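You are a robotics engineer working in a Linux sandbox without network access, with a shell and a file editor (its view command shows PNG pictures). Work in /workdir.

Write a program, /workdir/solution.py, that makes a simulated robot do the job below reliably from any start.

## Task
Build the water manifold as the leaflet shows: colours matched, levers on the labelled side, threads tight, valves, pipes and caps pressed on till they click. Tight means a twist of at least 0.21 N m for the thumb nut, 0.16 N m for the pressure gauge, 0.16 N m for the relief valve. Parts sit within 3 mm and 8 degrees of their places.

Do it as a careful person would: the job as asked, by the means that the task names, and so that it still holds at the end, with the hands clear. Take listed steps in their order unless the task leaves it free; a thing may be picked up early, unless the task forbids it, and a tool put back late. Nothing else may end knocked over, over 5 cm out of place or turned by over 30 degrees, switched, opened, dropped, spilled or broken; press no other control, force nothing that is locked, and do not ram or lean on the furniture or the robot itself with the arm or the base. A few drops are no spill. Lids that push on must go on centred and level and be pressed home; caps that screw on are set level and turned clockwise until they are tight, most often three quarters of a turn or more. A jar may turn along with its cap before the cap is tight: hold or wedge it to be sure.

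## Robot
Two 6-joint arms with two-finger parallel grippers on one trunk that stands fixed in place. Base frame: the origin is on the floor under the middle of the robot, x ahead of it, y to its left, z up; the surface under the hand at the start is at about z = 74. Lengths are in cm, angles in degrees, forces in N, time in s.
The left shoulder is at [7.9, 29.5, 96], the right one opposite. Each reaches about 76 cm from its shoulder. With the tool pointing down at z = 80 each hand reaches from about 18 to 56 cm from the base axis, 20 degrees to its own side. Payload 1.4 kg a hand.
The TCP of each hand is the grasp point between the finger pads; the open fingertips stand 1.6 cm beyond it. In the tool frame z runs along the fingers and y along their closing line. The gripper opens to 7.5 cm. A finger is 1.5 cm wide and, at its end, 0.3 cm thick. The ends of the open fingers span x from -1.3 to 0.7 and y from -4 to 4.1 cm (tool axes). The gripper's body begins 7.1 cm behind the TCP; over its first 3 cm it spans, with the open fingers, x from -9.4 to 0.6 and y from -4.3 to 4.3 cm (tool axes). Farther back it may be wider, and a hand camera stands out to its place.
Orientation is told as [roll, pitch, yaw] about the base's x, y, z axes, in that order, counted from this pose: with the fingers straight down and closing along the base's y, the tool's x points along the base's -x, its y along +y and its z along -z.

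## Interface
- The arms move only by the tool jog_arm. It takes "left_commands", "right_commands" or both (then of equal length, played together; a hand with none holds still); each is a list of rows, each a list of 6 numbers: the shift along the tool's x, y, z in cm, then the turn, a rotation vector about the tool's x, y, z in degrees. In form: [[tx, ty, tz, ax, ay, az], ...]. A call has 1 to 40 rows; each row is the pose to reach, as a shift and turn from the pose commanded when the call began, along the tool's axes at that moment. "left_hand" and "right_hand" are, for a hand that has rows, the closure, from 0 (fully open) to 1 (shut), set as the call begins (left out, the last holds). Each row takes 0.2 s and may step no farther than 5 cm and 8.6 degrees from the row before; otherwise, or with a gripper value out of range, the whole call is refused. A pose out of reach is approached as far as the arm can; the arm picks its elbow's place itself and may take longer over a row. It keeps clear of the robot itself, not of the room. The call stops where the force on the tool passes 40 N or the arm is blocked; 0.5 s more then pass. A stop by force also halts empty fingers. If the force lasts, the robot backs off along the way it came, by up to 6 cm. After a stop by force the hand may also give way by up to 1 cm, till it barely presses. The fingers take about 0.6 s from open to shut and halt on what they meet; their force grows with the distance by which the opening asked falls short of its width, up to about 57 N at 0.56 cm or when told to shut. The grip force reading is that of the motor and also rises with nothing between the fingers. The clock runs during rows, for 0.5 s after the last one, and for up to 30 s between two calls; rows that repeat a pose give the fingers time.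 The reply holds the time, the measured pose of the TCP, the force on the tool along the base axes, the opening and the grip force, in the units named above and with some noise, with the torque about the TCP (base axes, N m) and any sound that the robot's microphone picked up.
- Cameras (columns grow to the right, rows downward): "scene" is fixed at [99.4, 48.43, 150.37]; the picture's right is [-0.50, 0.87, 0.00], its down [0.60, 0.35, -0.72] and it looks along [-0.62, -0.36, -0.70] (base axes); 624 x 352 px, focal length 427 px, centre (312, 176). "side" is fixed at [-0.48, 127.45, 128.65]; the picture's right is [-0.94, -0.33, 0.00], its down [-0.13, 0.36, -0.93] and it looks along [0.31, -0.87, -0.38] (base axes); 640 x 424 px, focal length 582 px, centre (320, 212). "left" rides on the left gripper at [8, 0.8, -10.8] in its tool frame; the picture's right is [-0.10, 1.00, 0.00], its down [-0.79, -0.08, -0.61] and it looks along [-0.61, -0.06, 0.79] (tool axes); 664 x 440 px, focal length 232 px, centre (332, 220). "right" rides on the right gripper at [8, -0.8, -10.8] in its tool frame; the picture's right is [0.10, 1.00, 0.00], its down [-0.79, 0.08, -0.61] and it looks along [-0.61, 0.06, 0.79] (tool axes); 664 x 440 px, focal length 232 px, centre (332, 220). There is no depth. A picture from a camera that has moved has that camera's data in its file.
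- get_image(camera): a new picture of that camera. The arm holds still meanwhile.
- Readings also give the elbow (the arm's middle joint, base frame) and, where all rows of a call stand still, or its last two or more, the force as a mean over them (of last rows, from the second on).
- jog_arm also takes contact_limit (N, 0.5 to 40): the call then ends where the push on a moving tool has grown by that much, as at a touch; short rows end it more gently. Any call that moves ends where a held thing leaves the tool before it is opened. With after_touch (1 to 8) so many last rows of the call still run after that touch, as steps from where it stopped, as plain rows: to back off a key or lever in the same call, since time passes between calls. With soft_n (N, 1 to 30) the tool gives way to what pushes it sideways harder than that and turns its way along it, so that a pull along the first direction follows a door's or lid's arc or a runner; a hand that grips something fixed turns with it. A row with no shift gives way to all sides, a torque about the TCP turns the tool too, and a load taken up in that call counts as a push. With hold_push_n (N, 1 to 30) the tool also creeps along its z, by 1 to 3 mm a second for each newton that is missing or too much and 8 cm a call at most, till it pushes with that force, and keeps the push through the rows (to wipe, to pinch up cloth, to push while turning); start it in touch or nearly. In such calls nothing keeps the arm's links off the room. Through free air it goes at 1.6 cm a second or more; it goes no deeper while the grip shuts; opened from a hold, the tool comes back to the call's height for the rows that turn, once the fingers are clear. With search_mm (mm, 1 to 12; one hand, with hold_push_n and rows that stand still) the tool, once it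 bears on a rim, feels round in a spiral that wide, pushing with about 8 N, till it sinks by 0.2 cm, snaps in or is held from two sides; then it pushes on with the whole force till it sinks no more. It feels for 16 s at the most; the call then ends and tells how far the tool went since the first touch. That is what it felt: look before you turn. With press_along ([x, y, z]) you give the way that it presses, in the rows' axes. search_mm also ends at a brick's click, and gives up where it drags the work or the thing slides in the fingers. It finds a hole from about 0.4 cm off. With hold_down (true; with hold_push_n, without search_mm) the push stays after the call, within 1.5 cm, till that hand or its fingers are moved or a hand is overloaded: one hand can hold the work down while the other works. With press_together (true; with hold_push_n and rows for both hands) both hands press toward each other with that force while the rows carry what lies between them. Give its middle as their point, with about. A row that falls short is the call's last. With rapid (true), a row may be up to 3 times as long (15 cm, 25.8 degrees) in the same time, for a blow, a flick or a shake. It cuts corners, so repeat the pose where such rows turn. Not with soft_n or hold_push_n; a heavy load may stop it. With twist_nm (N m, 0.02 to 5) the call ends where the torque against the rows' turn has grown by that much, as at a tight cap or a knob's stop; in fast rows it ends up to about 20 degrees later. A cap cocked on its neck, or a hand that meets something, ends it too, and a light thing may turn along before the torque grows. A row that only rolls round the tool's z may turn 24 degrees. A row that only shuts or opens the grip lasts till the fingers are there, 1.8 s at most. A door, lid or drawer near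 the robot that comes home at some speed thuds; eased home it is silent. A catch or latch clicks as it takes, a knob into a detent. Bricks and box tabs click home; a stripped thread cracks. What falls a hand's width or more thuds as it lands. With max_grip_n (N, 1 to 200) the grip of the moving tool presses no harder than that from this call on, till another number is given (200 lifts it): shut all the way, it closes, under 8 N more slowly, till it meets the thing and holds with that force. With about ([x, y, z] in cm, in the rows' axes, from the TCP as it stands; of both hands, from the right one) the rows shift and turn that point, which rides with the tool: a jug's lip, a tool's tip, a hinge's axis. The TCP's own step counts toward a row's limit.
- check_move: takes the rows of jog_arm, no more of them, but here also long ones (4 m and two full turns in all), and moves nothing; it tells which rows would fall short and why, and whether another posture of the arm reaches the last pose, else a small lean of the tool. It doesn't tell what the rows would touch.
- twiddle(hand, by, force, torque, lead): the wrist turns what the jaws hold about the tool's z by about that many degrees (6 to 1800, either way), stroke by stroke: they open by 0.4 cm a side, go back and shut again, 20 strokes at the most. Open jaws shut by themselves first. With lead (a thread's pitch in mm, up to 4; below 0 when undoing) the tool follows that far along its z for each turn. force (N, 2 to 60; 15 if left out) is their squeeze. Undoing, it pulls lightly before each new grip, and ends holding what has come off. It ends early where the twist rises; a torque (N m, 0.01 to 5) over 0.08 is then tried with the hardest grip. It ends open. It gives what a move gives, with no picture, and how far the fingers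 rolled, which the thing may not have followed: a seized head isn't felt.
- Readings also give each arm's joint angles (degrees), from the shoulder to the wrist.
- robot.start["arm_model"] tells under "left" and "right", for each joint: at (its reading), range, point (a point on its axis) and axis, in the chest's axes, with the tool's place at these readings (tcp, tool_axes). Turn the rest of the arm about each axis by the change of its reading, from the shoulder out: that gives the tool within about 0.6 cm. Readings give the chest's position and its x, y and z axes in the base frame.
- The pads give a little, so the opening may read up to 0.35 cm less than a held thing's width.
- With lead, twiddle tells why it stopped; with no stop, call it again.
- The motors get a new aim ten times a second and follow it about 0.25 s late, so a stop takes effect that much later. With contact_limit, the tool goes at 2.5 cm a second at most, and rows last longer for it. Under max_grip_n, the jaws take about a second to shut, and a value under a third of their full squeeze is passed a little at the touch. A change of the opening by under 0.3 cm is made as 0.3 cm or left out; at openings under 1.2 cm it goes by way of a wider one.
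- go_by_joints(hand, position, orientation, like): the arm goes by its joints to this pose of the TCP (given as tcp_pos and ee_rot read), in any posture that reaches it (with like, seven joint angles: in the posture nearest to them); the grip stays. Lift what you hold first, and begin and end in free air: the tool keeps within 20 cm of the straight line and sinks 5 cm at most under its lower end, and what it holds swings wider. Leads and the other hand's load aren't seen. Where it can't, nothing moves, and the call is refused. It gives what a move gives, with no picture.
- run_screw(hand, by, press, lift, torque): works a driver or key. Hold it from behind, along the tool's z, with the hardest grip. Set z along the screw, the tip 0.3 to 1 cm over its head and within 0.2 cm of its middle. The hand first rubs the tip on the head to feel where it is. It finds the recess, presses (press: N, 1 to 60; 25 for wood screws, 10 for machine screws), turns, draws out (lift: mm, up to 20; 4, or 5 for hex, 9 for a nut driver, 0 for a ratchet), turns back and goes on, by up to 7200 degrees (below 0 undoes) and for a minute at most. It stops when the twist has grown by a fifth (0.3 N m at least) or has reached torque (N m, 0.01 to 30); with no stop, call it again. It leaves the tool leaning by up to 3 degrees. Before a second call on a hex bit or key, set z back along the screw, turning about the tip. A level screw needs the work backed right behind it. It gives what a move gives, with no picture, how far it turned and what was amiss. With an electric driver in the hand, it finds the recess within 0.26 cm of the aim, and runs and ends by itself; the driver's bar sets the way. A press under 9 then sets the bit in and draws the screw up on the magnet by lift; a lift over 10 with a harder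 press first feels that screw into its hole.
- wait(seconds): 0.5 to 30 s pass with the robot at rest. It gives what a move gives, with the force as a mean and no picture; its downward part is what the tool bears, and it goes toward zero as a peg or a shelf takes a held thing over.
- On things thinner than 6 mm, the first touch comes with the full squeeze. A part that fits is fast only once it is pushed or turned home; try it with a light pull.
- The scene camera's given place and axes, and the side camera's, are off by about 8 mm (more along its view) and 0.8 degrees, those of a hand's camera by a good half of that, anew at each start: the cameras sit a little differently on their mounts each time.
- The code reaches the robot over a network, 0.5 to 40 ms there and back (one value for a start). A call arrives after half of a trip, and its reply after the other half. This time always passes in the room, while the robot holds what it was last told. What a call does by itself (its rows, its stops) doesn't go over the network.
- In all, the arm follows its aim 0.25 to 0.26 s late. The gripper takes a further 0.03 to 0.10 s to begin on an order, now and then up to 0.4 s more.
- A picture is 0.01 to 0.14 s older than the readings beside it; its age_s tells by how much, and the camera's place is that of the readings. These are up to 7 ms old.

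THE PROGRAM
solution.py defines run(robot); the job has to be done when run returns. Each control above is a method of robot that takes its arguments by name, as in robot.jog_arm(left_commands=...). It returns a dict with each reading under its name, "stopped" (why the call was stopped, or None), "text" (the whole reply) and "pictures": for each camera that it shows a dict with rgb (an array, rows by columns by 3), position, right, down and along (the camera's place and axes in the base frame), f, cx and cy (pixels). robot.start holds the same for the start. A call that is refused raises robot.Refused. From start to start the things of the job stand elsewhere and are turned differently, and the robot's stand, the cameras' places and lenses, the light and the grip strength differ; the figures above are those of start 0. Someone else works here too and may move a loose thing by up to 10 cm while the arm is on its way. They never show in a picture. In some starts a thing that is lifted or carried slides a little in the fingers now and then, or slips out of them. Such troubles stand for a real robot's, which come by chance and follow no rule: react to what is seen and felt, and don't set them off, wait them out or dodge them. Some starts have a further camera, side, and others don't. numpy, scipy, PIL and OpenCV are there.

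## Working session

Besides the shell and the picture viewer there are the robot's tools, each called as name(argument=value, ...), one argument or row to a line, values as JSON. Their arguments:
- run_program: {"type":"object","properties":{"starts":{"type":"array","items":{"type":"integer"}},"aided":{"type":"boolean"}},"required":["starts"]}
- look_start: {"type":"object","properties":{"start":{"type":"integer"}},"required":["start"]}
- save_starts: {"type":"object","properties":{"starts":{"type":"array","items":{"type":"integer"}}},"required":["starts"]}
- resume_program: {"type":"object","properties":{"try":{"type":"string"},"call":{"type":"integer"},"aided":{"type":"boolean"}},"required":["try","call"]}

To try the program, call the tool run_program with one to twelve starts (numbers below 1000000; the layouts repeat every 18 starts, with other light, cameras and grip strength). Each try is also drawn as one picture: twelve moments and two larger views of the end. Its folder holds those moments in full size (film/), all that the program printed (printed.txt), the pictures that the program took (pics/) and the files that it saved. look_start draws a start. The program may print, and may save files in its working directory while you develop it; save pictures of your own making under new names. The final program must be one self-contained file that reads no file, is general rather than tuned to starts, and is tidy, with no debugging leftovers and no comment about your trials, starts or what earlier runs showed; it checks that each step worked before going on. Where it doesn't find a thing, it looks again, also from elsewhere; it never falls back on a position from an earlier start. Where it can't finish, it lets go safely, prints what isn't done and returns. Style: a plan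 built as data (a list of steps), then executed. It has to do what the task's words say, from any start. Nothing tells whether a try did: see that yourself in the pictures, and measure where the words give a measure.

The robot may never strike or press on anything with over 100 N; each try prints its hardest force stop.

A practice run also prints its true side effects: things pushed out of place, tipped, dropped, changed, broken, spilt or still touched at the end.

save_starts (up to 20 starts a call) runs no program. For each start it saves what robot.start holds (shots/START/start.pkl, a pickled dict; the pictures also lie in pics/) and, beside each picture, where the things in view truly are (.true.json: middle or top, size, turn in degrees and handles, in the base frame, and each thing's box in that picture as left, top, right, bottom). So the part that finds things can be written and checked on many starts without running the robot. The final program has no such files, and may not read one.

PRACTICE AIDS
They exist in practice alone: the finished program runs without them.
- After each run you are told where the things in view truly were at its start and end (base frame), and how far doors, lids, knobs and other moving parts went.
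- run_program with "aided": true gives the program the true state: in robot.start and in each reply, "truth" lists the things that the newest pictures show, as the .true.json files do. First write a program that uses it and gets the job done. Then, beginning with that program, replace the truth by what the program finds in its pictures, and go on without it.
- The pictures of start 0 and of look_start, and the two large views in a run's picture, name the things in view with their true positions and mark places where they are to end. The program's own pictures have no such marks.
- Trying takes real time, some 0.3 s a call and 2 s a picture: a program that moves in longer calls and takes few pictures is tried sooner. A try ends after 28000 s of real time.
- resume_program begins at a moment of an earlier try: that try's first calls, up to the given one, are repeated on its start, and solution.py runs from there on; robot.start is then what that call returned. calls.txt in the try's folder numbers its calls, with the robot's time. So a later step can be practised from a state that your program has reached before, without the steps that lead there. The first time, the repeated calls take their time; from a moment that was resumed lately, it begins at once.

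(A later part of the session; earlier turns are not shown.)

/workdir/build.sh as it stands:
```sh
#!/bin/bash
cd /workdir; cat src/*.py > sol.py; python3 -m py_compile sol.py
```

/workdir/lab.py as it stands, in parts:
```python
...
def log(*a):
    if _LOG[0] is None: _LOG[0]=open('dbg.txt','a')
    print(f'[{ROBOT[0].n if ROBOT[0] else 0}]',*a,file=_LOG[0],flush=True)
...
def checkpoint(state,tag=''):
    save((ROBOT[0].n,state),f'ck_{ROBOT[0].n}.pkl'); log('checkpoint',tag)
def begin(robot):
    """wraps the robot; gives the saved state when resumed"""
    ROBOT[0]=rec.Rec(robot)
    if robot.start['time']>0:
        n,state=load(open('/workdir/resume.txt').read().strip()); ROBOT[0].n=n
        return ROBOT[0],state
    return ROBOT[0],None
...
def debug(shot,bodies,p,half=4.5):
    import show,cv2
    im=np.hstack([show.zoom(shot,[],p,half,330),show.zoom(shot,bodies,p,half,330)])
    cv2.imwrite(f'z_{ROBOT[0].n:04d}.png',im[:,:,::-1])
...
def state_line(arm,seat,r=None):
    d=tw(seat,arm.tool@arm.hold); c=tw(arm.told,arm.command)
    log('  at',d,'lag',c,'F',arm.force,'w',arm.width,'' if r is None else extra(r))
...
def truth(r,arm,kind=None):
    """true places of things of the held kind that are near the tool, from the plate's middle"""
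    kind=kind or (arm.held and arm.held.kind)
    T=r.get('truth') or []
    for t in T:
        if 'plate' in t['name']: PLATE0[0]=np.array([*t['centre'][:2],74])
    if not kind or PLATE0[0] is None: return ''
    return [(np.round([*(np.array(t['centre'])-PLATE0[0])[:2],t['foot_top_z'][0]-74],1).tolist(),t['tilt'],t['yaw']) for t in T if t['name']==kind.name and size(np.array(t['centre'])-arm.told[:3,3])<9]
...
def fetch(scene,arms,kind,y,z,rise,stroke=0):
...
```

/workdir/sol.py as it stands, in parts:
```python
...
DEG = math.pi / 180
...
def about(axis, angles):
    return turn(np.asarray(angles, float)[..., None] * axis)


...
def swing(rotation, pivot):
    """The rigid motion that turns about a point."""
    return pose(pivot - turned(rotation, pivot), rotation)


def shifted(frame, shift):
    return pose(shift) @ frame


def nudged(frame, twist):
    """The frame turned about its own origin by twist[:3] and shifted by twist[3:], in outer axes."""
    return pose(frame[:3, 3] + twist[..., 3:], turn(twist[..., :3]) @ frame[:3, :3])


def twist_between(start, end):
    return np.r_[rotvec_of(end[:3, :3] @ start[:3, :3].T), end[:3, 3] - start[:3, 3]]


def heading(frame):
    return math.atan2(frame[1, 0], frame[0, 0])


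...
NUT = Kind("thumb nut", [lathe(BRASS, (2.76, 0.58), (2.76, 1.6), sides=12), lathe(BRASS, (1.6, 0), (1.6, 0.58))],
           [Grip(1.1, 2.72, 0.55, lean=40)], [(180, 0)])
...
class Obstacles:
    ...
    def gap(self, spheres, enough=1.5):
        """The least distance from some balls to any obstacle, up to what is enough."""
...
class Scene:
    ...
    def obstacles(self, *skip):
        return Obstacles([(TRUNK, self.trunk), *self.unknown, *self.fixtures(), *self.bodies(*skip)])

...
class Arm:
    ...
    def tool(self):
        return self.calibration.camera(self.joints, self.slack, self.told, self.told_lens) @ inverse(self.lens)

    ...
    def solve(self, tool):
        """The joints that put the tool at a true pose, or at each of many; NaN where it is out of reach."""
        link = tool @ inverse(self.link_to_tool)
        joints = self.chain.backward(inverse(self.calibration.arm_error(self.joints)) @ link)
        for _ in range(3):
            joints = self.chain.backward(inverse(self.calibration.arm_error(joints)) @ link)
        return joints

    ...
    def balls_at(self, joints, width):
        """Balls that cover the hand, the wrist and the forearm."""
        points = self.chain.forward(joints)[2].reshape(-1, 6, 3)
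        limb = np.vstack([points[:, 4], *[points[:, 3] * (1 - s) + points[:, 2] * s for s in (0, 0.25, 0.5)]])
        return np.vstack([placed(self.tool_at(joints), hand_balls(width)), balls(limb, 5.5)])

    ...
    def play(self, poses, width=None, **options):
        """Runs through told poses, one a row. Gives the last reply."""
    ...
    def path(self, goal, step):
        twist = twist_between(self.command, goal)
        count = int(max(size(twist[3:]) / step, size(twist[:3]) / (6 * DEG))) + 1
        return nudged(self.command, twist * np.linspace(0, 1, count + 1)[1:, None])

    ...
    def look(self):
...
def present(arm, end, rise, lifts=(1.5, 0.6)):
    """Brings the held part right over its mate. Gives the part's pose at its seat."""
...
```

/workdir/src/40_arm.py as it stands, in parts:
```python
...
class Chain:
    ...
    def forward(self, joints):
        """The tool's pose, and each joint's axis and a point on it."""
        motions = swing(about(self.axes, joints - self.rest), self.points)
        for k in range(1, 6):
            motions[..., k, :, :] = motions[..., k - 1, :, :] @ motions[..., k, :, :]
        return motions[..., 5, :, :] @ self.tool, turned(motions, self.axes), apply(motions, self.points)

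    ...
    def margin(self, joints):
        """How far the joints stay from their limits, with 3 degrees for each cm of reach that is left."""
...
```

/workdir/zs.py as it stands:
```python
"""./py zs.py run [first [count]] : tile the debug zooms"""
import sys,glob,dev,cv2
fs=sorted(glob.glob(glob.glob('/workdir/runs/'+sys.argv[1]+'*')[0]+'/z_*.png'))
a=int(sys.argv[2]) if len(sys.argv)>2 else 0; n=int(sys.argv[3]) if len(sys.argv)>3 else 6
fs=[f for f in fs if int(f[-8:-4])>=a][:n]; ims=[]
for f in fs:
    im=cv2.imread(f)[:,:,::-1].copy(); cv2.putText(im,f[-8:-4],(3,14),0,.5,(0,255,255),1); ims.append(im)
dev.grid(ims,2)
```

View /workdir/runs/015_start0/film.png

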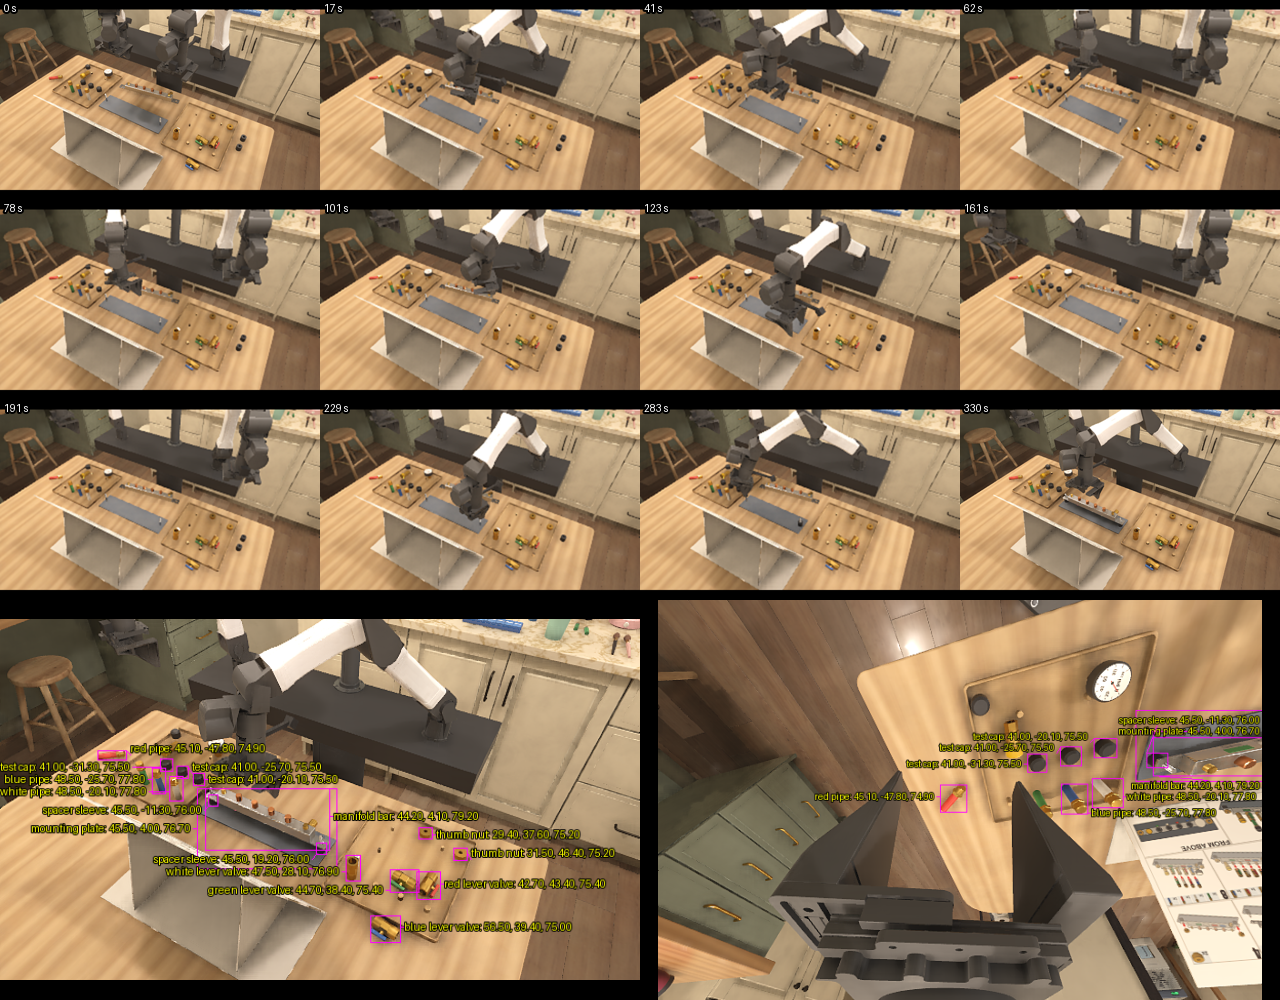

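```bash
cd /workdir; head -40 runs/015_start0/dbg.txt; cat runs/015_start0/printed.txt | tail -30; tail -30 runs/015_start0/calls.txt | cut -c1-200; cat dev.py
```

```text
[94] scan 9
[125] scan 9
[125] manifold bar [29.4   3.27 76.26] 1.0 0.63 0.77
[125] pressure gauge [ 29.12 -22.77  76.94] 1.0 0.66 0.8
[125] red pipe [ 44.44 -47.86  75.01] 0.04 0.92 0.88
[125] green lever valve [43.66 38.37 75.5 ] -0.0 0.81 0.63
[125] red lever valve [42.31 42.86 75.6 ] -0.0 0.88 0.64
[125] white pipe [ 47.76 -20.25  77.91] 1.0 0.9 0.89
[125] white lever valve [47.52 27.97 77.01] 1.0 0.77 0.85
[125] green pipe [ 47.75 -31.53  77.88] 1.0 0.93 0.89
[125] relief valve [ 34.71 -35.04  75.86] 0.11 0.64 0.76
[125] test cap [ 40.41 -25.8   75.55] 1.0 0.91 0.94
[125] blue pipe [ 47.89 -25.83  77.97] 1.0 0.84 0.89
[125] test cap [ 40.4  -31.38  75.53] 1.0 0.84 0.99
[125] test cap [ 40.32 -20.23  75.53] 1.0 0.88 0.98
[125] thumb nut [31.13 46.42 75.18] 1.0 0.87 0.89
[125] test cap [ 28.4  -39.01  75.47] 1.0 0.8 0.9
[125] thumb nut [29.08 37.53 75.17] 1.0 0.81 0.94
[125] blue lever valve [55.46 39.32 75.11] -0.0 0.55 0.59
[125] spacer sleeve [33.93 53.05 74.97] 1.0 0.7 0.99
[125] spacer sleeve [39.34 52.59 75.01] 1.0 0.66 0.99
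[125] checkpoint 
[125] spacer sleeve left True 5.0
[128] track True 0.9517287125964498 0.9322033898305084 [ 0.01  0.01 -0.    0.22  0.11 -0.07] 3.970039876364237
[132] track True 0.9370031448795442 0.9285714285714286 [ 0.02 -0.01 -0.    0.    0.01  0.05]
[133] down [-0.1   0.25 -0.04  0.11  0.08 -0.2 ] [ 0.2  0.2 -0.2]
[141] settle False [-0.08 -0.32  0.    0.18  0.1   0.17]
[142] shut 2.04 2.17 [ 0.01 -0.26  0.1   0.13  0.09  0.1 ]
[145] held 37 1.0 [-0.04 -0.46 -0.04 -0.09  0.   -0.06] [-0.04 -0.7  -0.04 -0.26  0.   -0.14] 2.04
[148] held 31 0.8857142857142857 [-0.07 -1.05  0.04 -0.12 -0.   -0.  ] 2.04
[148] mount 178 0.978021978021978 [-0.02  0.15  0.19  0.13  0.07 -0.  ] [0.02 0.01 0.07]
[156] settle False [ 0.13 -0.08 -0.03 -0.04 -0.05  0.08]
[158] held 34 0.9714285714285714 [ 0.03 -0.13  0.01 -0.01 -0.    0.02] 2.04
[158] mount 181 0.9576719576719577 [-0.06  0.18  0.05  0.08 -0.03  0.02] [0.02 0.01 0.06]
[160] settle True [ 0.01 -0.12 -0.13  0.03  0.01  0.05]
[160] checkpoint 
[161]   feel [0. 0.] [0.08 0.   5.17] [-0.03 -0.08 -0.25] [ 2.6 -1.1  1.1] [([0.0, 15.3, 6.0], 2, 88.0)]
[162]   feel [0. 0.] [0.06 0.01 4.79] [-0.1  -0.11 -0.32] [ 4.3 -0.9  0.5] [([0.0, 15.3, 5.6], 2, 88.0)]
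[163]   feel [0. 0.] [ 0.09 -0.02  4.5 ] [-0.18 -0.08 -0.46] [0.7 0.2 2.1] [([0.0, 15.3, 5.4], 1, 88.0)]
[164]   feel [-0.04 -0.02] [ 0.02 -0.08  4.13] [-0.22  0.02 -0.38] [ 0.7 -1.3  0.1] [([-0.1, 15.2, 5.0], 1, 88.0)]
231 305.3 s wait
232 305.3 s get_image
233 307.5 s jog_arm
234 308.5 s wait
235 308.5 s get_image
236 309.4 s jog_arm
237 310.1 s jog_arm
238 310.8 s jog_arm
239 311.7 s jog_arm
240 312.4 s jog_arm
241 313.1 s jog_arm
242 313.8 s jog_arm
243 314.6 s jog_arm
244 315.6 s wait
245 315.6 s get_image
246 316.4 s jog_arm
247 317.1 s jog_arm
248 317.8 s jog_arm
249 318.5 s jog_arm
250 319.2 s jog_arm
251 320.0 s jog_arm
252 320.7 s jog_arm
253 321.4 s jog_arm
254 322.3 s jog_arm
255 323.8 s jog_arm
256 325.1 s jog_arm
257 325.9 s jog_arm
258 326.8 s jog_arm
259 327.9 s jog_arm
260 329.9 s jog_arm
import numpy as np, json, cv2, pickle
def loadpic(path):
    d=json.load(open(path.replace('.png','.json'))); d={k:(np.array(v) if isinstance(v,list) else v) for k,v in d.items()}
    d['rgb']=cv2.imread(path)[:,:,::-1].copy(); return d
def ray(c,u,v):
    d=c['along']+c['right']*(u-c['cx'])/c['f']+c['down']*(v-c['cy'])/c['f']; return d/np.linalg.norm(d)
def hit(c,u,v,z):
    d=ray(c,u,v); return c['position']+d*(z-c['position'][2])/d[2]
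def tri(obs):
    A=np.zeros((3,3));b=np.zeros(3)
    for c,u,v in obs:
        d=ray(c,u,v);M=np.eye(3)-np.outer(d,d);A+=M;b+=M@c['position']
    return np.linalg.solve(A,b)
def proj(c,P):
    P=np.atleast_2d(P)-c['position']; z=P@c['along']
    return np.stack([c['cx']+c['f']*(P@c['right'])/z, c['cy']+c['f']*(P@c['down'])/z],-1)
def grid(ims,n,path='/workdir/tmp/a.png'):
    ims=list(ims); h=max(i.shape[0] for i in ims); w=max(i.shape[1] for i in ims)
    ims=[np.pad(i,((0,h-i.shape[0]),(0,w-i.shape[1]),(0,0))) for i in ims]
    while len(ims)%n: ims.append(ims[0]*0)
    cv2.imwrite(path,np.vstack([np.hstack(ims[i:i+n]) for i in range(0,len(ims),n)])[:,:,::-1])
def shots(run):
    """(call no, camera, picture, last readings) of every picture in a recorded run"""
    import rec
    out=[];last=None
    import glob,os
    files={}
    for f in sorted(glob.glob(run+'/pics/*.png'),key=lambda f:int(os.path.basename(f).split('_')[0])):
        files.setdefault(os.path.basename(f)[:-4].split('_')[1],[]).append(f)
    for cam in files:
        k=sum(cam in r['pictures'] for n,name,kw,r in rec.load(run)); files[cam]=files[cam][-k:] if k else []
    for n,name,kw,r in rec.load(run):
        if 'left_tcp_pos' in r: last=r
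        for cam,p in r['pictures'].items():
            p=dict(p); p['path']=files[cam].pop(0); p['truth']=r.get('truth'); out.append((n,cam,p,last))
    return out
def rgb(p): return cv2.imread(p['path'])[:,:,::-1].copy()
def crop(cam,rgb_,p,half=3.6,out=380,f=232.4):
    """view of point p re-rendered by a virtual camera that looks straight at it, z up; half = half width in cm"""
    o=cam[:3,3]; d=np.array(p)-o; dist=np.linalg.norm(d); z=d/dist; x=np.cross(z,[0,0,1]); x/=np.linalg.norm(x); y=np.cross(z,x)
    V=np.eye(4); V[:3,:3]=np.c_[x,y,z]; V[:3,3]=o; F=out/2/half*dist
    u,v=np.meshgrid(np.arange(out)+.5-out/2,np.arange(out)+.5-out/2); r=np.dstack([u/F,v/F,np.ones_like(u)])@(cam[:3,:3].T@V[:3,:3]).T
    im=cv2.remap(rgb_,(332-.5+f*r[...,0]/r[...,2]).astype('f4'),(220-.5+f*r[...,1]/r[...,2]).astype('f4'),cv2.INTER_CUBIC)
    def pj(P):
        Q=(np.atleast_2d(P)-o)@V[:3,:3]; return out/2-.5+F*Q[:,:2]/Q[:,2:]
    return np.ascontiguousarray(im),pj
```

```bash
cd /workdir; echo /workdir/runs/015_start0/ck_260.pkl > resume.txt; cat > solution.py <<'E'
import sys; sys.path.insert(0,'/workdir')
from lab import *
def run(robot):
    robot,state=begin(robot)
    try:
        scene,arms=state[:2]
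        p,c=fetch(scene,arms,NUT,15.21,3.42,2.08,4); arm=c.arm
        seat=present(arm,c.end,2.08); checkpoint((scene,arms,c,seat))
        base=arm.told[2,3]-arm.command[2,3]; log('base lag',base)
        for k in range(8):
            miss=twist_between(arm.tool@arm.hold,seat)
            r=arm.play([shifted(arm.command,[*np.clip(miss[3:5],-.2,.2),-.3])]); state_line(arm,seat,r); log('   ',truth(r,arm))
        checkpoint((scene,arms,c,seat))
        sh=arm.look(); debug(sh,[(NUT.solids,arm.tool@arm.hold)],seat[:3,3])
    except Exception: log(traceback.format_exc())
E
./build.sh
```

```text
(no output)
```

resume_program(
  try="015_start0",
  call=260,
  aided=true,
)

```text
start 0: the program ran to its end; ended at 369 s after 40 calls; force stops 0; side effects: mf nut1 is still touched; picture: runs/016_start0/film.png
truly, at the start (base frame, cm): mounting plate middle [45.5, 4.0, 76.7], turned -90.0 degrees; manifold bar middle [28.7, 3.0, 76.1], turned -82.0 degrees; spacer sleeve middle [34.3, 53.0, 75.1], turned -124.0 degrees; spacer sleeve middle [39.8, 52.7, 75.1], turned 149.0 degrees; thumb nut middle [31.5, 46.4, 75.2], turned -84.0 degrees; thumb nut middle [29.4, 37.6, 75.2], turned 178.0 degrees; blue lever valve middle [56.5, 39.4, 75.0], turned -8.0 degrees; blue pipe middle [48.5, -25.7, 77.8], turned -90.0 degrees; test cap middle [41.0, -20.1, 75.5], turned -90.0 degrees; red lever valve middle [42.7, 43.4, 75.4], turned 85.0 degrees; red pipe middle [45.1, -47.8, 74.9], turned -139.0 degrees; test cap middle [41.0, -25.7, 75.5], turned -90.0 degrees; white lever valve middle [47.5, 28.1, 76.9], turned -90.0 degrees; white pipe middle [48.5, -20.1, 77.8], turned -90.0 degrees; test cap middle [41.0, -31.3, 75.5], turned -90.0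 degrees; green lever valve middle [44.7, 38.4, 75.4], turned -9.0 degrees
truly, at the end (base frame, cm): mounting plate middle [45.5, 4.0, 76.7], turned -90.0 degrees; manifold bar middle [44.2, 4.1, 79.2], turned -90.0 degrees; spacer sleeve middle [45.5, -11.3, 76.0], turned 149.0 degrees; spacer sleeve middle [45.5, 19.2, 76.0], turned 88.0 degrees; thumb nut middle [31.5, 46.4, 75.2], turned -84.0 degrees; thumb nut middle [45.5, 19.2, 79.0], turned -97.0 degrees; blue lever valve middle [56.5, 39.4, 75.0], turned -8.0 degrees; blue pipe middle [48.5, -25.7, 77.8], turned -90.0 degrees; test cap middle [41.0, -20.1, 75.5], turned -90.0 degrees; red lever valve middle [42.7, 43.4, 75.4], turned 85.0 degrees; red pipe middle [45.1, -47.8, 74.9], turned -139.0 degrees; test cap middle [41.0, -25.7, 75.5], turned -90.0 degrees; white lever valve middle [47.5, 28.1, 76.9], turned -90.0 degrees; white pipe middle [48.5, -20.1, 77.8], turned -90.0 degrees; test cap middle [41.0, -31.3, 75.5], turned -90.0 degrees; green lever valve middle [44.7, 38.4, 75.4], turned -9.0 degrees
```

```bash
cd /workdir; cat runs/016_start0/dbg.txt; ./py zs.py 016 0 4
```

```text
[260] thumb nut left True 14.999999999999998
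[263] track True 0.8351348191120269 0.6885245901639344 [0.   0.   0.   0.1  0.03 0.08] 4.607837369133958
[267] track True 0.9427444585290159 0.7251908396946565 [ 0.   -0.    0.    0.    0.02  0.02]
[268] down [ 0.07 -0.05  0.22  0.01  0.08 -0.  ] [-4.5 -1.2  1.2]
[268] settle True [ 0.07 -0.05  0.22  0.01  0.08 -0.  ]
[269] shut 2.58 2.72 [-0.05  0.01  0.05  0.01  0.08 -0.  ]
[272] held 42 0.8235294117647058 [ 0.01  0.17 -0.11 -0.08  0.01  0.01] [ 0.01  0.19 -0.11 -0.1   0.01  0.01] 2.58
[276] held 23 0.46 [ 0.01  0.11  0.11 -0.01  0.01  0.04] 2.58
[276] mount 527 0.6817593790426908 [0.18 0.97 0.27 0.08 0.1  0.59] [0.   0.01 0.04]
[282] settle True [ 0.04 -0.07 -0.01 -0.04  0.01 -0.03]
[284] held 24 0.4897959183673469 [ 0.03 -0.21 -0.06 -0.02 -0.   -0.  ] 2.58
[284] mount 391 0.6206349206349207 [ 0.2  -0.92 -0.07  0.1   0.15  0.01] [0.   0.01 0.02]
[290] settle True [ 0.12  0.16  0.03 -0.05  0.01 -0.05]
[290] checkpoint 
[290] base lag -0.236148538125164
[291]   at [-0.12 -0.46 -0.05  0.16 -0.01  2.68] lag [-0.16 -0.27  0.07 -0.01 -0.01 -0.01] F [-1.1 -0.4  0.4] w 2.58  stopped=None M=[0.0, 0.05, 0.03],[0.01, 0.01, -0.01]
[291]     [([0.1, 15.2, 6.1], 2, -91.0)]
[292]   at [-0.08 -0.56 -0.04  0.04  0.01  2.38] lag [-0.18 -0.18  0.04 -0.04 -0.03 -0.01] F [-1.  -0.1  0.5] w 2.58  stopped=None M=[0.04, 0.09, 0.01],[0.01, 0.01, 0.0]
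[292]     [([0.0, 15.2, 5.8], 2, -91.0)]
[293]   at [-0.08 -0.56 -0.04  0.04  0.04  2.09] lag [-0.18 -0.18  0.04 -0.08 -0.07 -0.02] F [-0.2  0.5  1. ] w 2.58  stopped=None M=[0.03, 0.05, 0.03],[-0.06, 0.01, -0.03]
[293]     [([0.0, 15.3, 5.5], 2, -91.0)]
[294]   at [-0.14 -0.69  0.05  0.    0.02  1.93] lag [-0.12 -0.06  0.02 -0.06 -0.05 -0.16] F [-0.5 -0.9  1.3] w 2.58  stopped=None M=[0.09, 0.04, 0.03],[-0.02, 0.0, 0.04]
[294]     [([0.0, 15.3, 5.4], 2, -91.0)]
[295]   at [-0.24 -0.72  0.04 -0.   -0.    1.53] lag [-0.02 -0.03  0.12 -0.04  0.01 -0.06] F [ 0.6 -0.1  0.6] w 2.58  stopped=None M=[0.01, 0.04, 0.0],[-0.02, 0.0, 0.01]
[295]     [([0.0, 15.2, 5.0], 2, -91.0)]
[296]   at [-0.27 -0.63  0.02  0.02 -0.01  1.2 ] lag [ 0.01 -0.12  0.14 -0.05  0.03 -0.03] F [0.8 0.8 1.2] w 2.58  stopped=None M=[0.04, 0.03, -0.03],[-0.02, -0.01, 0.0]
[296]     [([0.0, 15.2, 4.6], 2, -91.0)]
[297]   at [-0.3  -0.54 -0.04  0.06 -0.09  0.88] lag [ 0.04 -0.21  0.27 -0.09  0.17 -0.  ] F [0.8 0.5 2.6] w 2.52  stopped=None M=[0.03, 0.05, -0.05],[0.01, -0.01, 0.0]
[297]     [([0.0, 15.2, 4.3], 3, -97.0)]
[298]   at [-0.49 -0.61  0.04  0.03 -0.09  0.76] lag [ 0.23 -0.16 -0.03 -0.16  0.1  -0.18] F [ 2.1 -0.9  1.5] w 2.52  stopped=None M=[0.08, 0.41, -0.04],[0.0, 0.01, -0.02]
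[298]     [([0.0, 15.2, 4.2], 0, -97.0)]
[298] checkpoint 
```

View /workdir/tmp/a.png

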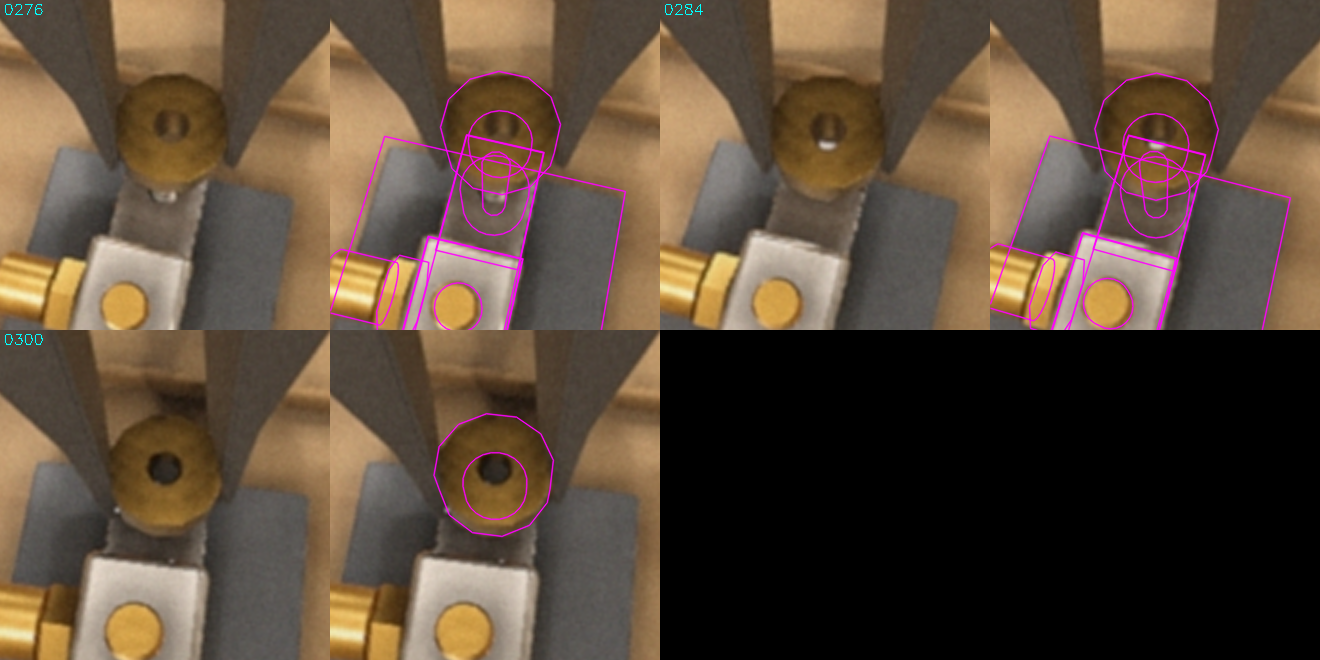

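```bash
cd /workdir; echo /workdir/runs/016_start0/ck_298.pkl > resume.txt; cat > solution.py <<'E'
import sys; sys.path.insert(0,'/workdir')
from lab import *
def spin(arm,centre,angle,drop=0.0,**o):
    t=arm.tool; link=arm.chain.forward
    n=int(abs(angle)/(7.5*DEG))+1
    goals=np.array([shifted(swing(about(Z,angle*s),centre)@t,-Z*drop*s) for s in np.linspace(0,1,n+1)[1:]])
    j=arm.solve(goals)
    assert arm.chain.margin(j).min()>0
    lag=twist_between(arm.told,arm.command)*[0,0,0,0,0,1]
    return arm.play([nudged(P,lag) for P in link(j)[0]],**o)
def run(robot):
    robot,state=begin(robot)
    try:
        scene,arms,c,seat=state; arm=c.arm; centre=seat[:3,3]
        log('yaw',heading(arm.tool)/DEG,arm.joints/DEG)
        ob=scene.obstacles(arm.held)
        log([(a,round(float(arm.margin(T:=swing(about(Z,a*DEG),centre)@arm.tool)/DEG)),round(ob.gap(arm.balls_at(arm.solve(T),3.4)),2) if arm.margin(T)>0 else None) for a in range(-180,181,15)])
        for stroke in range(3):
            for k in range(4):
                r=spin(arm,centre,-15*DEG); state_line(arm,seat,r); log('   ',truth(r,arm))
            arm.play([arm.told]*2); r=arm.play([arm.command]*2,3.5); state_line(arm,seat,r); log('open ',truth(r,arm))
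            r=spin(arm,centre,60*DEG); state_line(arm,seat,r); log('back ',truth(r,arm))
            r=arm.play([arm.command]*2,0.0); state_line(arm,seat,r); log('shut ',truth(r,arm))
        checkpoint((scene,arms,c,seat))
    except Exception: log(traceback.format_exc())
E

```

```text
(no output)
```

resume_program(
  try="016_start0",
  call=298,
  aided=true,
)

```text
start 0: the program ran to its end; ended at 395 s after 22 calls; force stops 0; side effects: none; picture: runs/017_start0/film.png
truly, at the start (base frame, cm): mounting plate middle [45.5, 4.0, 76.7], turned -90.0 degrees; manifold bar middle [28.7, 3.0, 76.1], turned -82.0 degrees; spacer sleeve middle [34.3, 53.0, 75.1], turned -124.0 degrees; spacer sleeve middle [39.8, 52.7, 75.1], turned 149.0 degrees; thumb nut middle [31.5, 46.4, 75.2], turned -84.0 degrees; thumb nut middle [29.4, 37.6, 75.2], turned 178.0 degrees; blue lever valve middle [56.5, 39.4, 75.0], turned -8.0 degrees; blue pipe middle [48.5, -25.7, 77.8], turned -90.0 degrees; test cap middle [41.0, -20.1, 75.5], turned -90.0 degrees; red lever valve middle [42.7, 43.4, 75.4], turned 85.0 degrees; red pipe middle [45.1, -47.8, 74.9], turned -139.0 degrees; test cap middle [41.0, -25.7, 75.5], turned -90.0 degrees; white lever valve middle [47.5, 28.1, 76.9], turned -90.0 degrees; white pipe middle [48.5, -20.1, 77.8], turned -90.0 degrees; test cap middle [41.0, -31.3, 75.5], turned -90.0 degrees; green lever valve middle [44.7, 38.4, 75.4], turned -9.0 degrees
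truly, at the end (base frame, cm): mounting plate middle [45.5, 4.0, 76.7], turned -90.0 degrees; manifold bar middle [44.2, 4.1, 79.2], turned -90.0 degrees; spacer sleeve middle [45.5, -11.3, 76.0], turned 149.0 degrees; spacer sleeve middle [45.5, 19.2, 76.0], turned 88.0 degrees; thumb nut middle [31.5, 46.4, 75.2], turned -84.0 degrees; thumb nut middle [45.5, 19.2, 79.0], turned 93.0 degrees; blue lever valve middle [56.5, 39.4, 75.0], turned -8.0 degrees; blue pipe middle [48.5, -25.7, 77.8], turned -90.0 degrees; test cap middle [41.0, -20.1, 75.5], turned -90.0 degrees; red lever valve middle [42.7, 43.4, 75.4], turned 85.0 degrees; red pipe middle [45.1, -47.8, 74.9], turned -139.0 degrees; test cap middle [41.0, -25.7, 75.5], turned -90.0 degrees; white lever valve middle [47.5, 28.1, 76.9], turned -90.0 degrees; white pipe middle [48.5, -20.1, 77.8], turned -90.0 degrees; test cap middle [41.0, -31.3, 75.5], turned -90.0 degrees; green lever valve middle [44.7, 38.4, 75.4], turned -9.0 degrees
```

```bash
cd /workdir; cat runs/017_start0/dbg.txt
```

```text
[298] yaw -73.0369315919967 [  3.99  33.01 109.46  30.88  77.02 112.02]
[298] [(-180, 17, np.float64(0.13)), (-165, 12, np.float64(-0.22)), (-150, 8, np.float64(0.06)), (-135, 5, np.float64(0.06)), (-120, 4, np.float64(0.12)), (-105, 6, np.float64(0.35)), (-90, 9, np.float64(0.31)), (-75, 14, np.float64(0.37)), (-60, 19, np.float64(0.54)), (-45, 26, np.float64(0.84)), (-30, 34, np.float64(1.21)), (-15, 22, np.float64(1.23)), (0, 6, np.float64(1.17)), (15, -11, None), (30, -29, None), (45, -47, None), (60, -59, None), (75, -40, None), (90, -22, None), (105, -4, None), (120, 12, np.float64(-0.01)), (135, 28, np.float64(-0.32)), (150, 31, np.float64(0.32)), (165, 24, np.float64(0.67)), (180, 17, np.float64(0.13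))]
[299]   at [ -0.53  -0.19 -14.24   0.07  -0.14   0.74] lag [-0.09 -0.32 -0.84 -0.09 -0.02 -0.16] F [-3.1  0.2  0.2] w 2.52  stopped=None M=[-0.03, 0.12, 0.05],[0.03, -0.01, 0.0]
[299]     [([0.0, 15.2, 4.2], 0, -111.0)]
[300]   at [ -0.64   0.1  -28.87   0.05  -0.07   0.73] lag [ 0.02 -0.23 -0.26 -0.01 -0.01 -0.15] F [-8.1 -0.7  1.3] w 2.52  stopped=None M=[0.23, -0.1, 0.09],[0.0, 0.01, -0.02]
[300]     [([0.0, 15.2, 4.2], 0, -125.0)]
[301]   at [ -0.88   0.46 -43.14   0.01  -0.01   0.73] lag [ 0.11 -0.33 -0.63  0.04 -0.01 -0.15] F [-8.6 -0.8  1.6] w 2.52  stopped=None M=[0.19, -0.12, 0.09],[0.01, -0.04, 0.0]
[301]     [([0.0, 15.2, 4.2], 0, -140.0)]
[302]   at [ -0.98   0.72 -57.37  -0.03   0.01   0.76] lag [ 0.05 -0.18 -0.66  0.05  0.05 -0.18] F [-5.2 -0.4  0.7] w 2.52  stopped=None M=[0.34, 0.04, 0.06],[0.01, -0.01, 0.03]
[302]     [([0.0, 15.2, 4.2], 0, -154.0)]
[304]   at [ -0.98   0.73 -57.29  -0.05  -0.02   0.77] lag [-0.    0.   -0.1   0.01  0.02 -0.01] F [ 1.5 -0.7  0. ] w 3.52  stopped=None M=[0.01, 0.03, -0.02],[0.0, 0.01, 0.0]
[304] open  [([0.0, 15.2, 4.2], 0, -154.0)]
[305]   at [-1.1   0.52  2.21  0.08  0.    0.57] lag [-0.07 -0.41  0.39 -0.11 -0.12  0.2 ] F [ 2.9  0.9 -0.9] w 3.52  stopped=None M=[-0.04, 0.08, -0.07],[0.04, -0.01, 0.03]
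[305] back  [([0.0, 15.2, 4.2], 0, -154.0)]
[306]   at [-1.43  0.81  2.41 -0.06 -0.06  0.56] lag [ 0.25 -0.7   0.2   0.03 -0.07  0.22] F [ 0.6  0.5 -0.3] w 2.64  stopped=None M=[0.0, -0.07, 0.02],[0.01, 0.02, -0.02]
[306] shut  [([0.0, 15.2, 4.2], 0, -153.0)]
[307]   at [ -0.67   1.2  -12.28  -0.04   0.04   0.53] lag [-0.68 -0.09 -0.41 -0.06 -0.14  0.23] F [-4.9 -0.4 -0.3] w 2.64  stopped=None M=[-0.12, 0.06, 0.11],[0.02, 0.02, -0.02]
[307]     [([0.0, 15.2, 4.2], 0, -168.0)]
[308]   at [ -0.4    1.36 -26.37   0.     0.12   0.59] lag [-0.13 -0.01 -0.81 -0.01  0.01  0.17] F [-1.6 -0.2 -0.1] w 2.64  stopped=None M=[-0.05, 0.16, 0.08],[0.02, -0.01, -0.01]
[308]     [([0.0, 15.2, 4.2], 0, 178.0)]
[309]   at [ -0.4    1.68 -40.94   0.05   0.12   0.55] lag [ 0.05 -0.29 -0.33 -0.    0.08  0.22] F [-8.3  0.   0.3] w 2.64  stopped=None M=[0.0, -0.09, 0.06],[0.0, 0.03, -0.01]
[309]     [([0.0, 15.2, 4.2], 0, 164.0)]
[310]   at [ -0.29   1.59 -54.99   0.13   0.14   0.56] lag [ 0.17  0.11 -0.84 -0.03  0.03  0.21] F [-6.1  0.4 -0.1] w 2.64  stopped=None M=[0.04, 0.05, 0.05],[-0.02, 0.04, 0.01]
[310]     [([0.0, 15.2, 4.2], 0, 150.0)]
[312]   at [ -0.3    1.59 -54.91   0.23   0.13   0.58] lag [-0.    0.   -0.1  -0.1   0.01 -0.02] F [-1.2 -0.2 -0.2] w 3.54  stopped=None M=[-0.01, 0.0, -0.01],[0.03, 0.0, -0.02]
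[312] open  [([0.0, 15.2, 4.2], 0, 150.0)]
[313]   at [-0.99  1.55  4.88  0.02  0.35  0.39] lag [-0.03 -0.38  0.1  -0.04 -0.15  0.17] F [-3.9 -0.8  0.6] w 3.54  stopped=None M=[0.04, -0.03, 0.0],[0.0, 0.0, 0.0]
[313] back  [([0.0, 15.2, 4.2], 0, 150.0)]
[314]   at [-0.97  1.77  5.05 -0.12  0.32  0.41] lag [-0.05 -0.6   0.15  0.13  0.02  0.15] F [1.  1.3 0.6] w 2.68  stopped=None M=[-0.02, 0.04, 0.01],[0.0, -0.02, 0.0]
[314] shut  [([0.0, 15.2, 4.2], 0, 150.0)]
[315]   at [ -0.17   2.   -10.03  -0.12   0.24   0.38] lag [-0.57 -0.02 -0.02  0.07  0.05  0.18] F [-5.1 -0.5 -0.4] w 2.68  stopped=None M=[0.0, -0.07, 0.09],[-0.03, -0.01, -0.02]
[315]     [([0.0, 15.2, 4.2], 0, 135.0)]
[316]   at [  0.18   2.   -24.02  -0.01   0.34   0.41] lag [-0.1   0.08 -1.03 -0.05 -0.08  0.15] F [-5.9 -0.7  0. ] w 2.68  stopped=None M=[0.02, 0.0, 0.11],[0.0, -0.02, -0.01]
[316]     [([0.0, 15.2, 4.2], 0, 121.0)]
[317]   at [  0.44   1.88 -37.97   0.11   0.31   0.43] lag [ 0.03  0.14 -0.95 -0.    0.09  0.13] F [-0.8 -0.4 -0.5] w 2.68  stopped=None M=[-0.04, 0.1, 0.11],[0.04, -0.02, -0.01]
[317]     [([0.0, 15.2, 4.2], 0, 107.0)]
[318]   at [  0.6    1.96 -52.19   0.22   0.31   0.4 ] lag [ 0.02 -0.13 -0.67 -0.02  0.04  0.16] F [-8.4  0.6 -0.7] w 2.68  stopped=None M=[0.06, 0.01, 0.08],[0.01, 0.0, -0.02]
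[318]     [([0.0, 15.2, 4.2], 0, 93.0)]
[320]   at [  0.59   1.86 -52.3    0.25   0.3    0.43] lag [ 0.06  0.08 -0.02 -0.05 -0.08 -0.03] F [-0.5 -0.5  0.4] w 3.48  stopped=None M=[-0.04, 0.0, 0.01],[-0.01, -0.01, 0.0]
[320] open  [([0.0, 15.2, 4.2], 0, 93.0)]
[320] Traceback (most recent call last):
  File "solution.py", line 22, in run
    r=spin(arm,centre,60*DEG); state_line(arm,seat,r); log('back ',truth(r,arm))
  File "solution.py", line 8, in spin
    assert arm.chain.margin(j).min()>0
           ^^^^^^^^^^^^^^^^^^^^^^^^^^^
AssertionError
```

```bash
cd /workdir; cat > solution.py <<'E'
import sys; sys.path.insert(0,'/workdir')
from lab import *
def run(robot):
    robot,state=begin(robot)
    try:
        scene,arms,c,seat=state; arm=c.arm; centre=seat[:3,3]
        T0=arm.tool; dz=0
        def rows(a,b,z):
            n=int(abs(a-b)/7.6)+1
            g=np.array([shifted(swing(about(Z,x*DEG),centre)@T0,Z*z) for x in np.linspace(a,b,n+1)[1:]])
            return list(arm.chain.forward(arm.solve(g))[0])
        for stroke in range(26):
            for k in range(1):
                r=arm.play(rows(0,-90,dz+.1),twist_nm=.3); state_line(arm,seat,r); log('   ',truth(r,arm))
            if r['stopped']: log(r['text']); break
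            arm.play([arm.told]); r=arm.play([arm.command]*2,3.5)
            dz-=.03
            r=arm.play(rows(-90,0,dz+.2)); 
            r=arm.play([arm.command]*2,0.0); state_line(arm,seat,r); log('shut ',truth(r,arm))
        checkpoint((scene,arms,c,seat,T0,dz))
    except Exception: log(traceback.format_exc())
E

```

```text
(no output)
```

resume_program(
  try="016_start0",
  call=298,
  aided=true,
)

```text
start 0: the program ran to its end; ended at 581 s after 121 calls; force stops 0; side effects: mf nut1 is still touched; picture: runs/018_start0/film.png
truly, at the start (base frame, cm): mounting plate middle [45.5, 4.0, 76.7], turned -90.0 degrees; manifold bar middle [28.7, 3.0, 76.1], turned -82.0 degrees; spacer sleeve middle [34.3, 53.0, 75.1], turned -124.0 degrees; spacer sleeve middle [39.8, 52.7, 75.1], turned 149.0 degrees; thumb nut middle [31.5, 46.4, 75.2], turned -84.0 degrees; thumb nut middle [29.4, 37.6, 75.2], turned 178.0 degrees; blue lever valve middle [56.5, 39.4, 75.0], turned -8.0 degrees; blue pipe middle [48.5, -25.7, 77.8], turned -90.0 degrees; test cap middle [41.0, -20.1, 75.5], turned -90.0 degrees; red lever valve middle [42.7, 43.4, 75.4], turned 85.0 degrees; red pipe middle [45.1, -47.8, 74.9], turned -139.0 degrees; test cap middle [41.0, -25.7, 75.5], turned -90.0 degrees; white lever valve middle [47.5, 28.1, 76.9], turned -90.0 degrees; white pipe middle [48.5, -20.1, 77.8], turned -90.0 degrees; test cap middle [41.0, -31.3, 75.5], turned -90.0 degrees; green lever valve middle [44.7, 38.4, 75.4], turned -9.0 degrees
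truly, at the end (base frame, cm): mounting plate middle [45.5, 4.0, 76.7], turned -90.0 degrees; manifold bar middle [44.3, 4.0, 79.2], turned -90.0 degrees; spacer sleeve middle [45.5, -11.3, 76.0], turned 149.0 degrees; spacer sleeve middle [45.6, 19.1, 76.0], turned 88.0 degrees; thumb nut middle [31.5, 46.4, 75.2], turned -84.0 degrees; thumb nut middle [45.6, 19.2, 78.3], turned -110.0 degrees; blue lever valve middle [56.5, 39.4, 75.0], turned -8.0 degrees; blue pipe middle [48.5, -25.7, 77.8], turned -90.0 degrees; test cap middle [41.0, -20.1, 75.5], turned -90.0 degrees; red lever valve middle [42.7, 43.4, 75.4], turned 85.0 degrees; red pipe middle [45.1, -47.8, 74.9], turned -139.0 degrees; test cap middle [41.0, -25.7, 75.5], turned -90.0 degrees; white lever valve middle [47.5, 28.1, 76.9], turned -90.0 degrees; white pipe middle [48.5, -20.1, 77.8], turned -90.0 degrees; test cap middle [41.0, -31.3, 75.5], turned -90.0 degrees; green lever valve middle [44.7, 38.4, 75.4], turned -9.0 degrees
```

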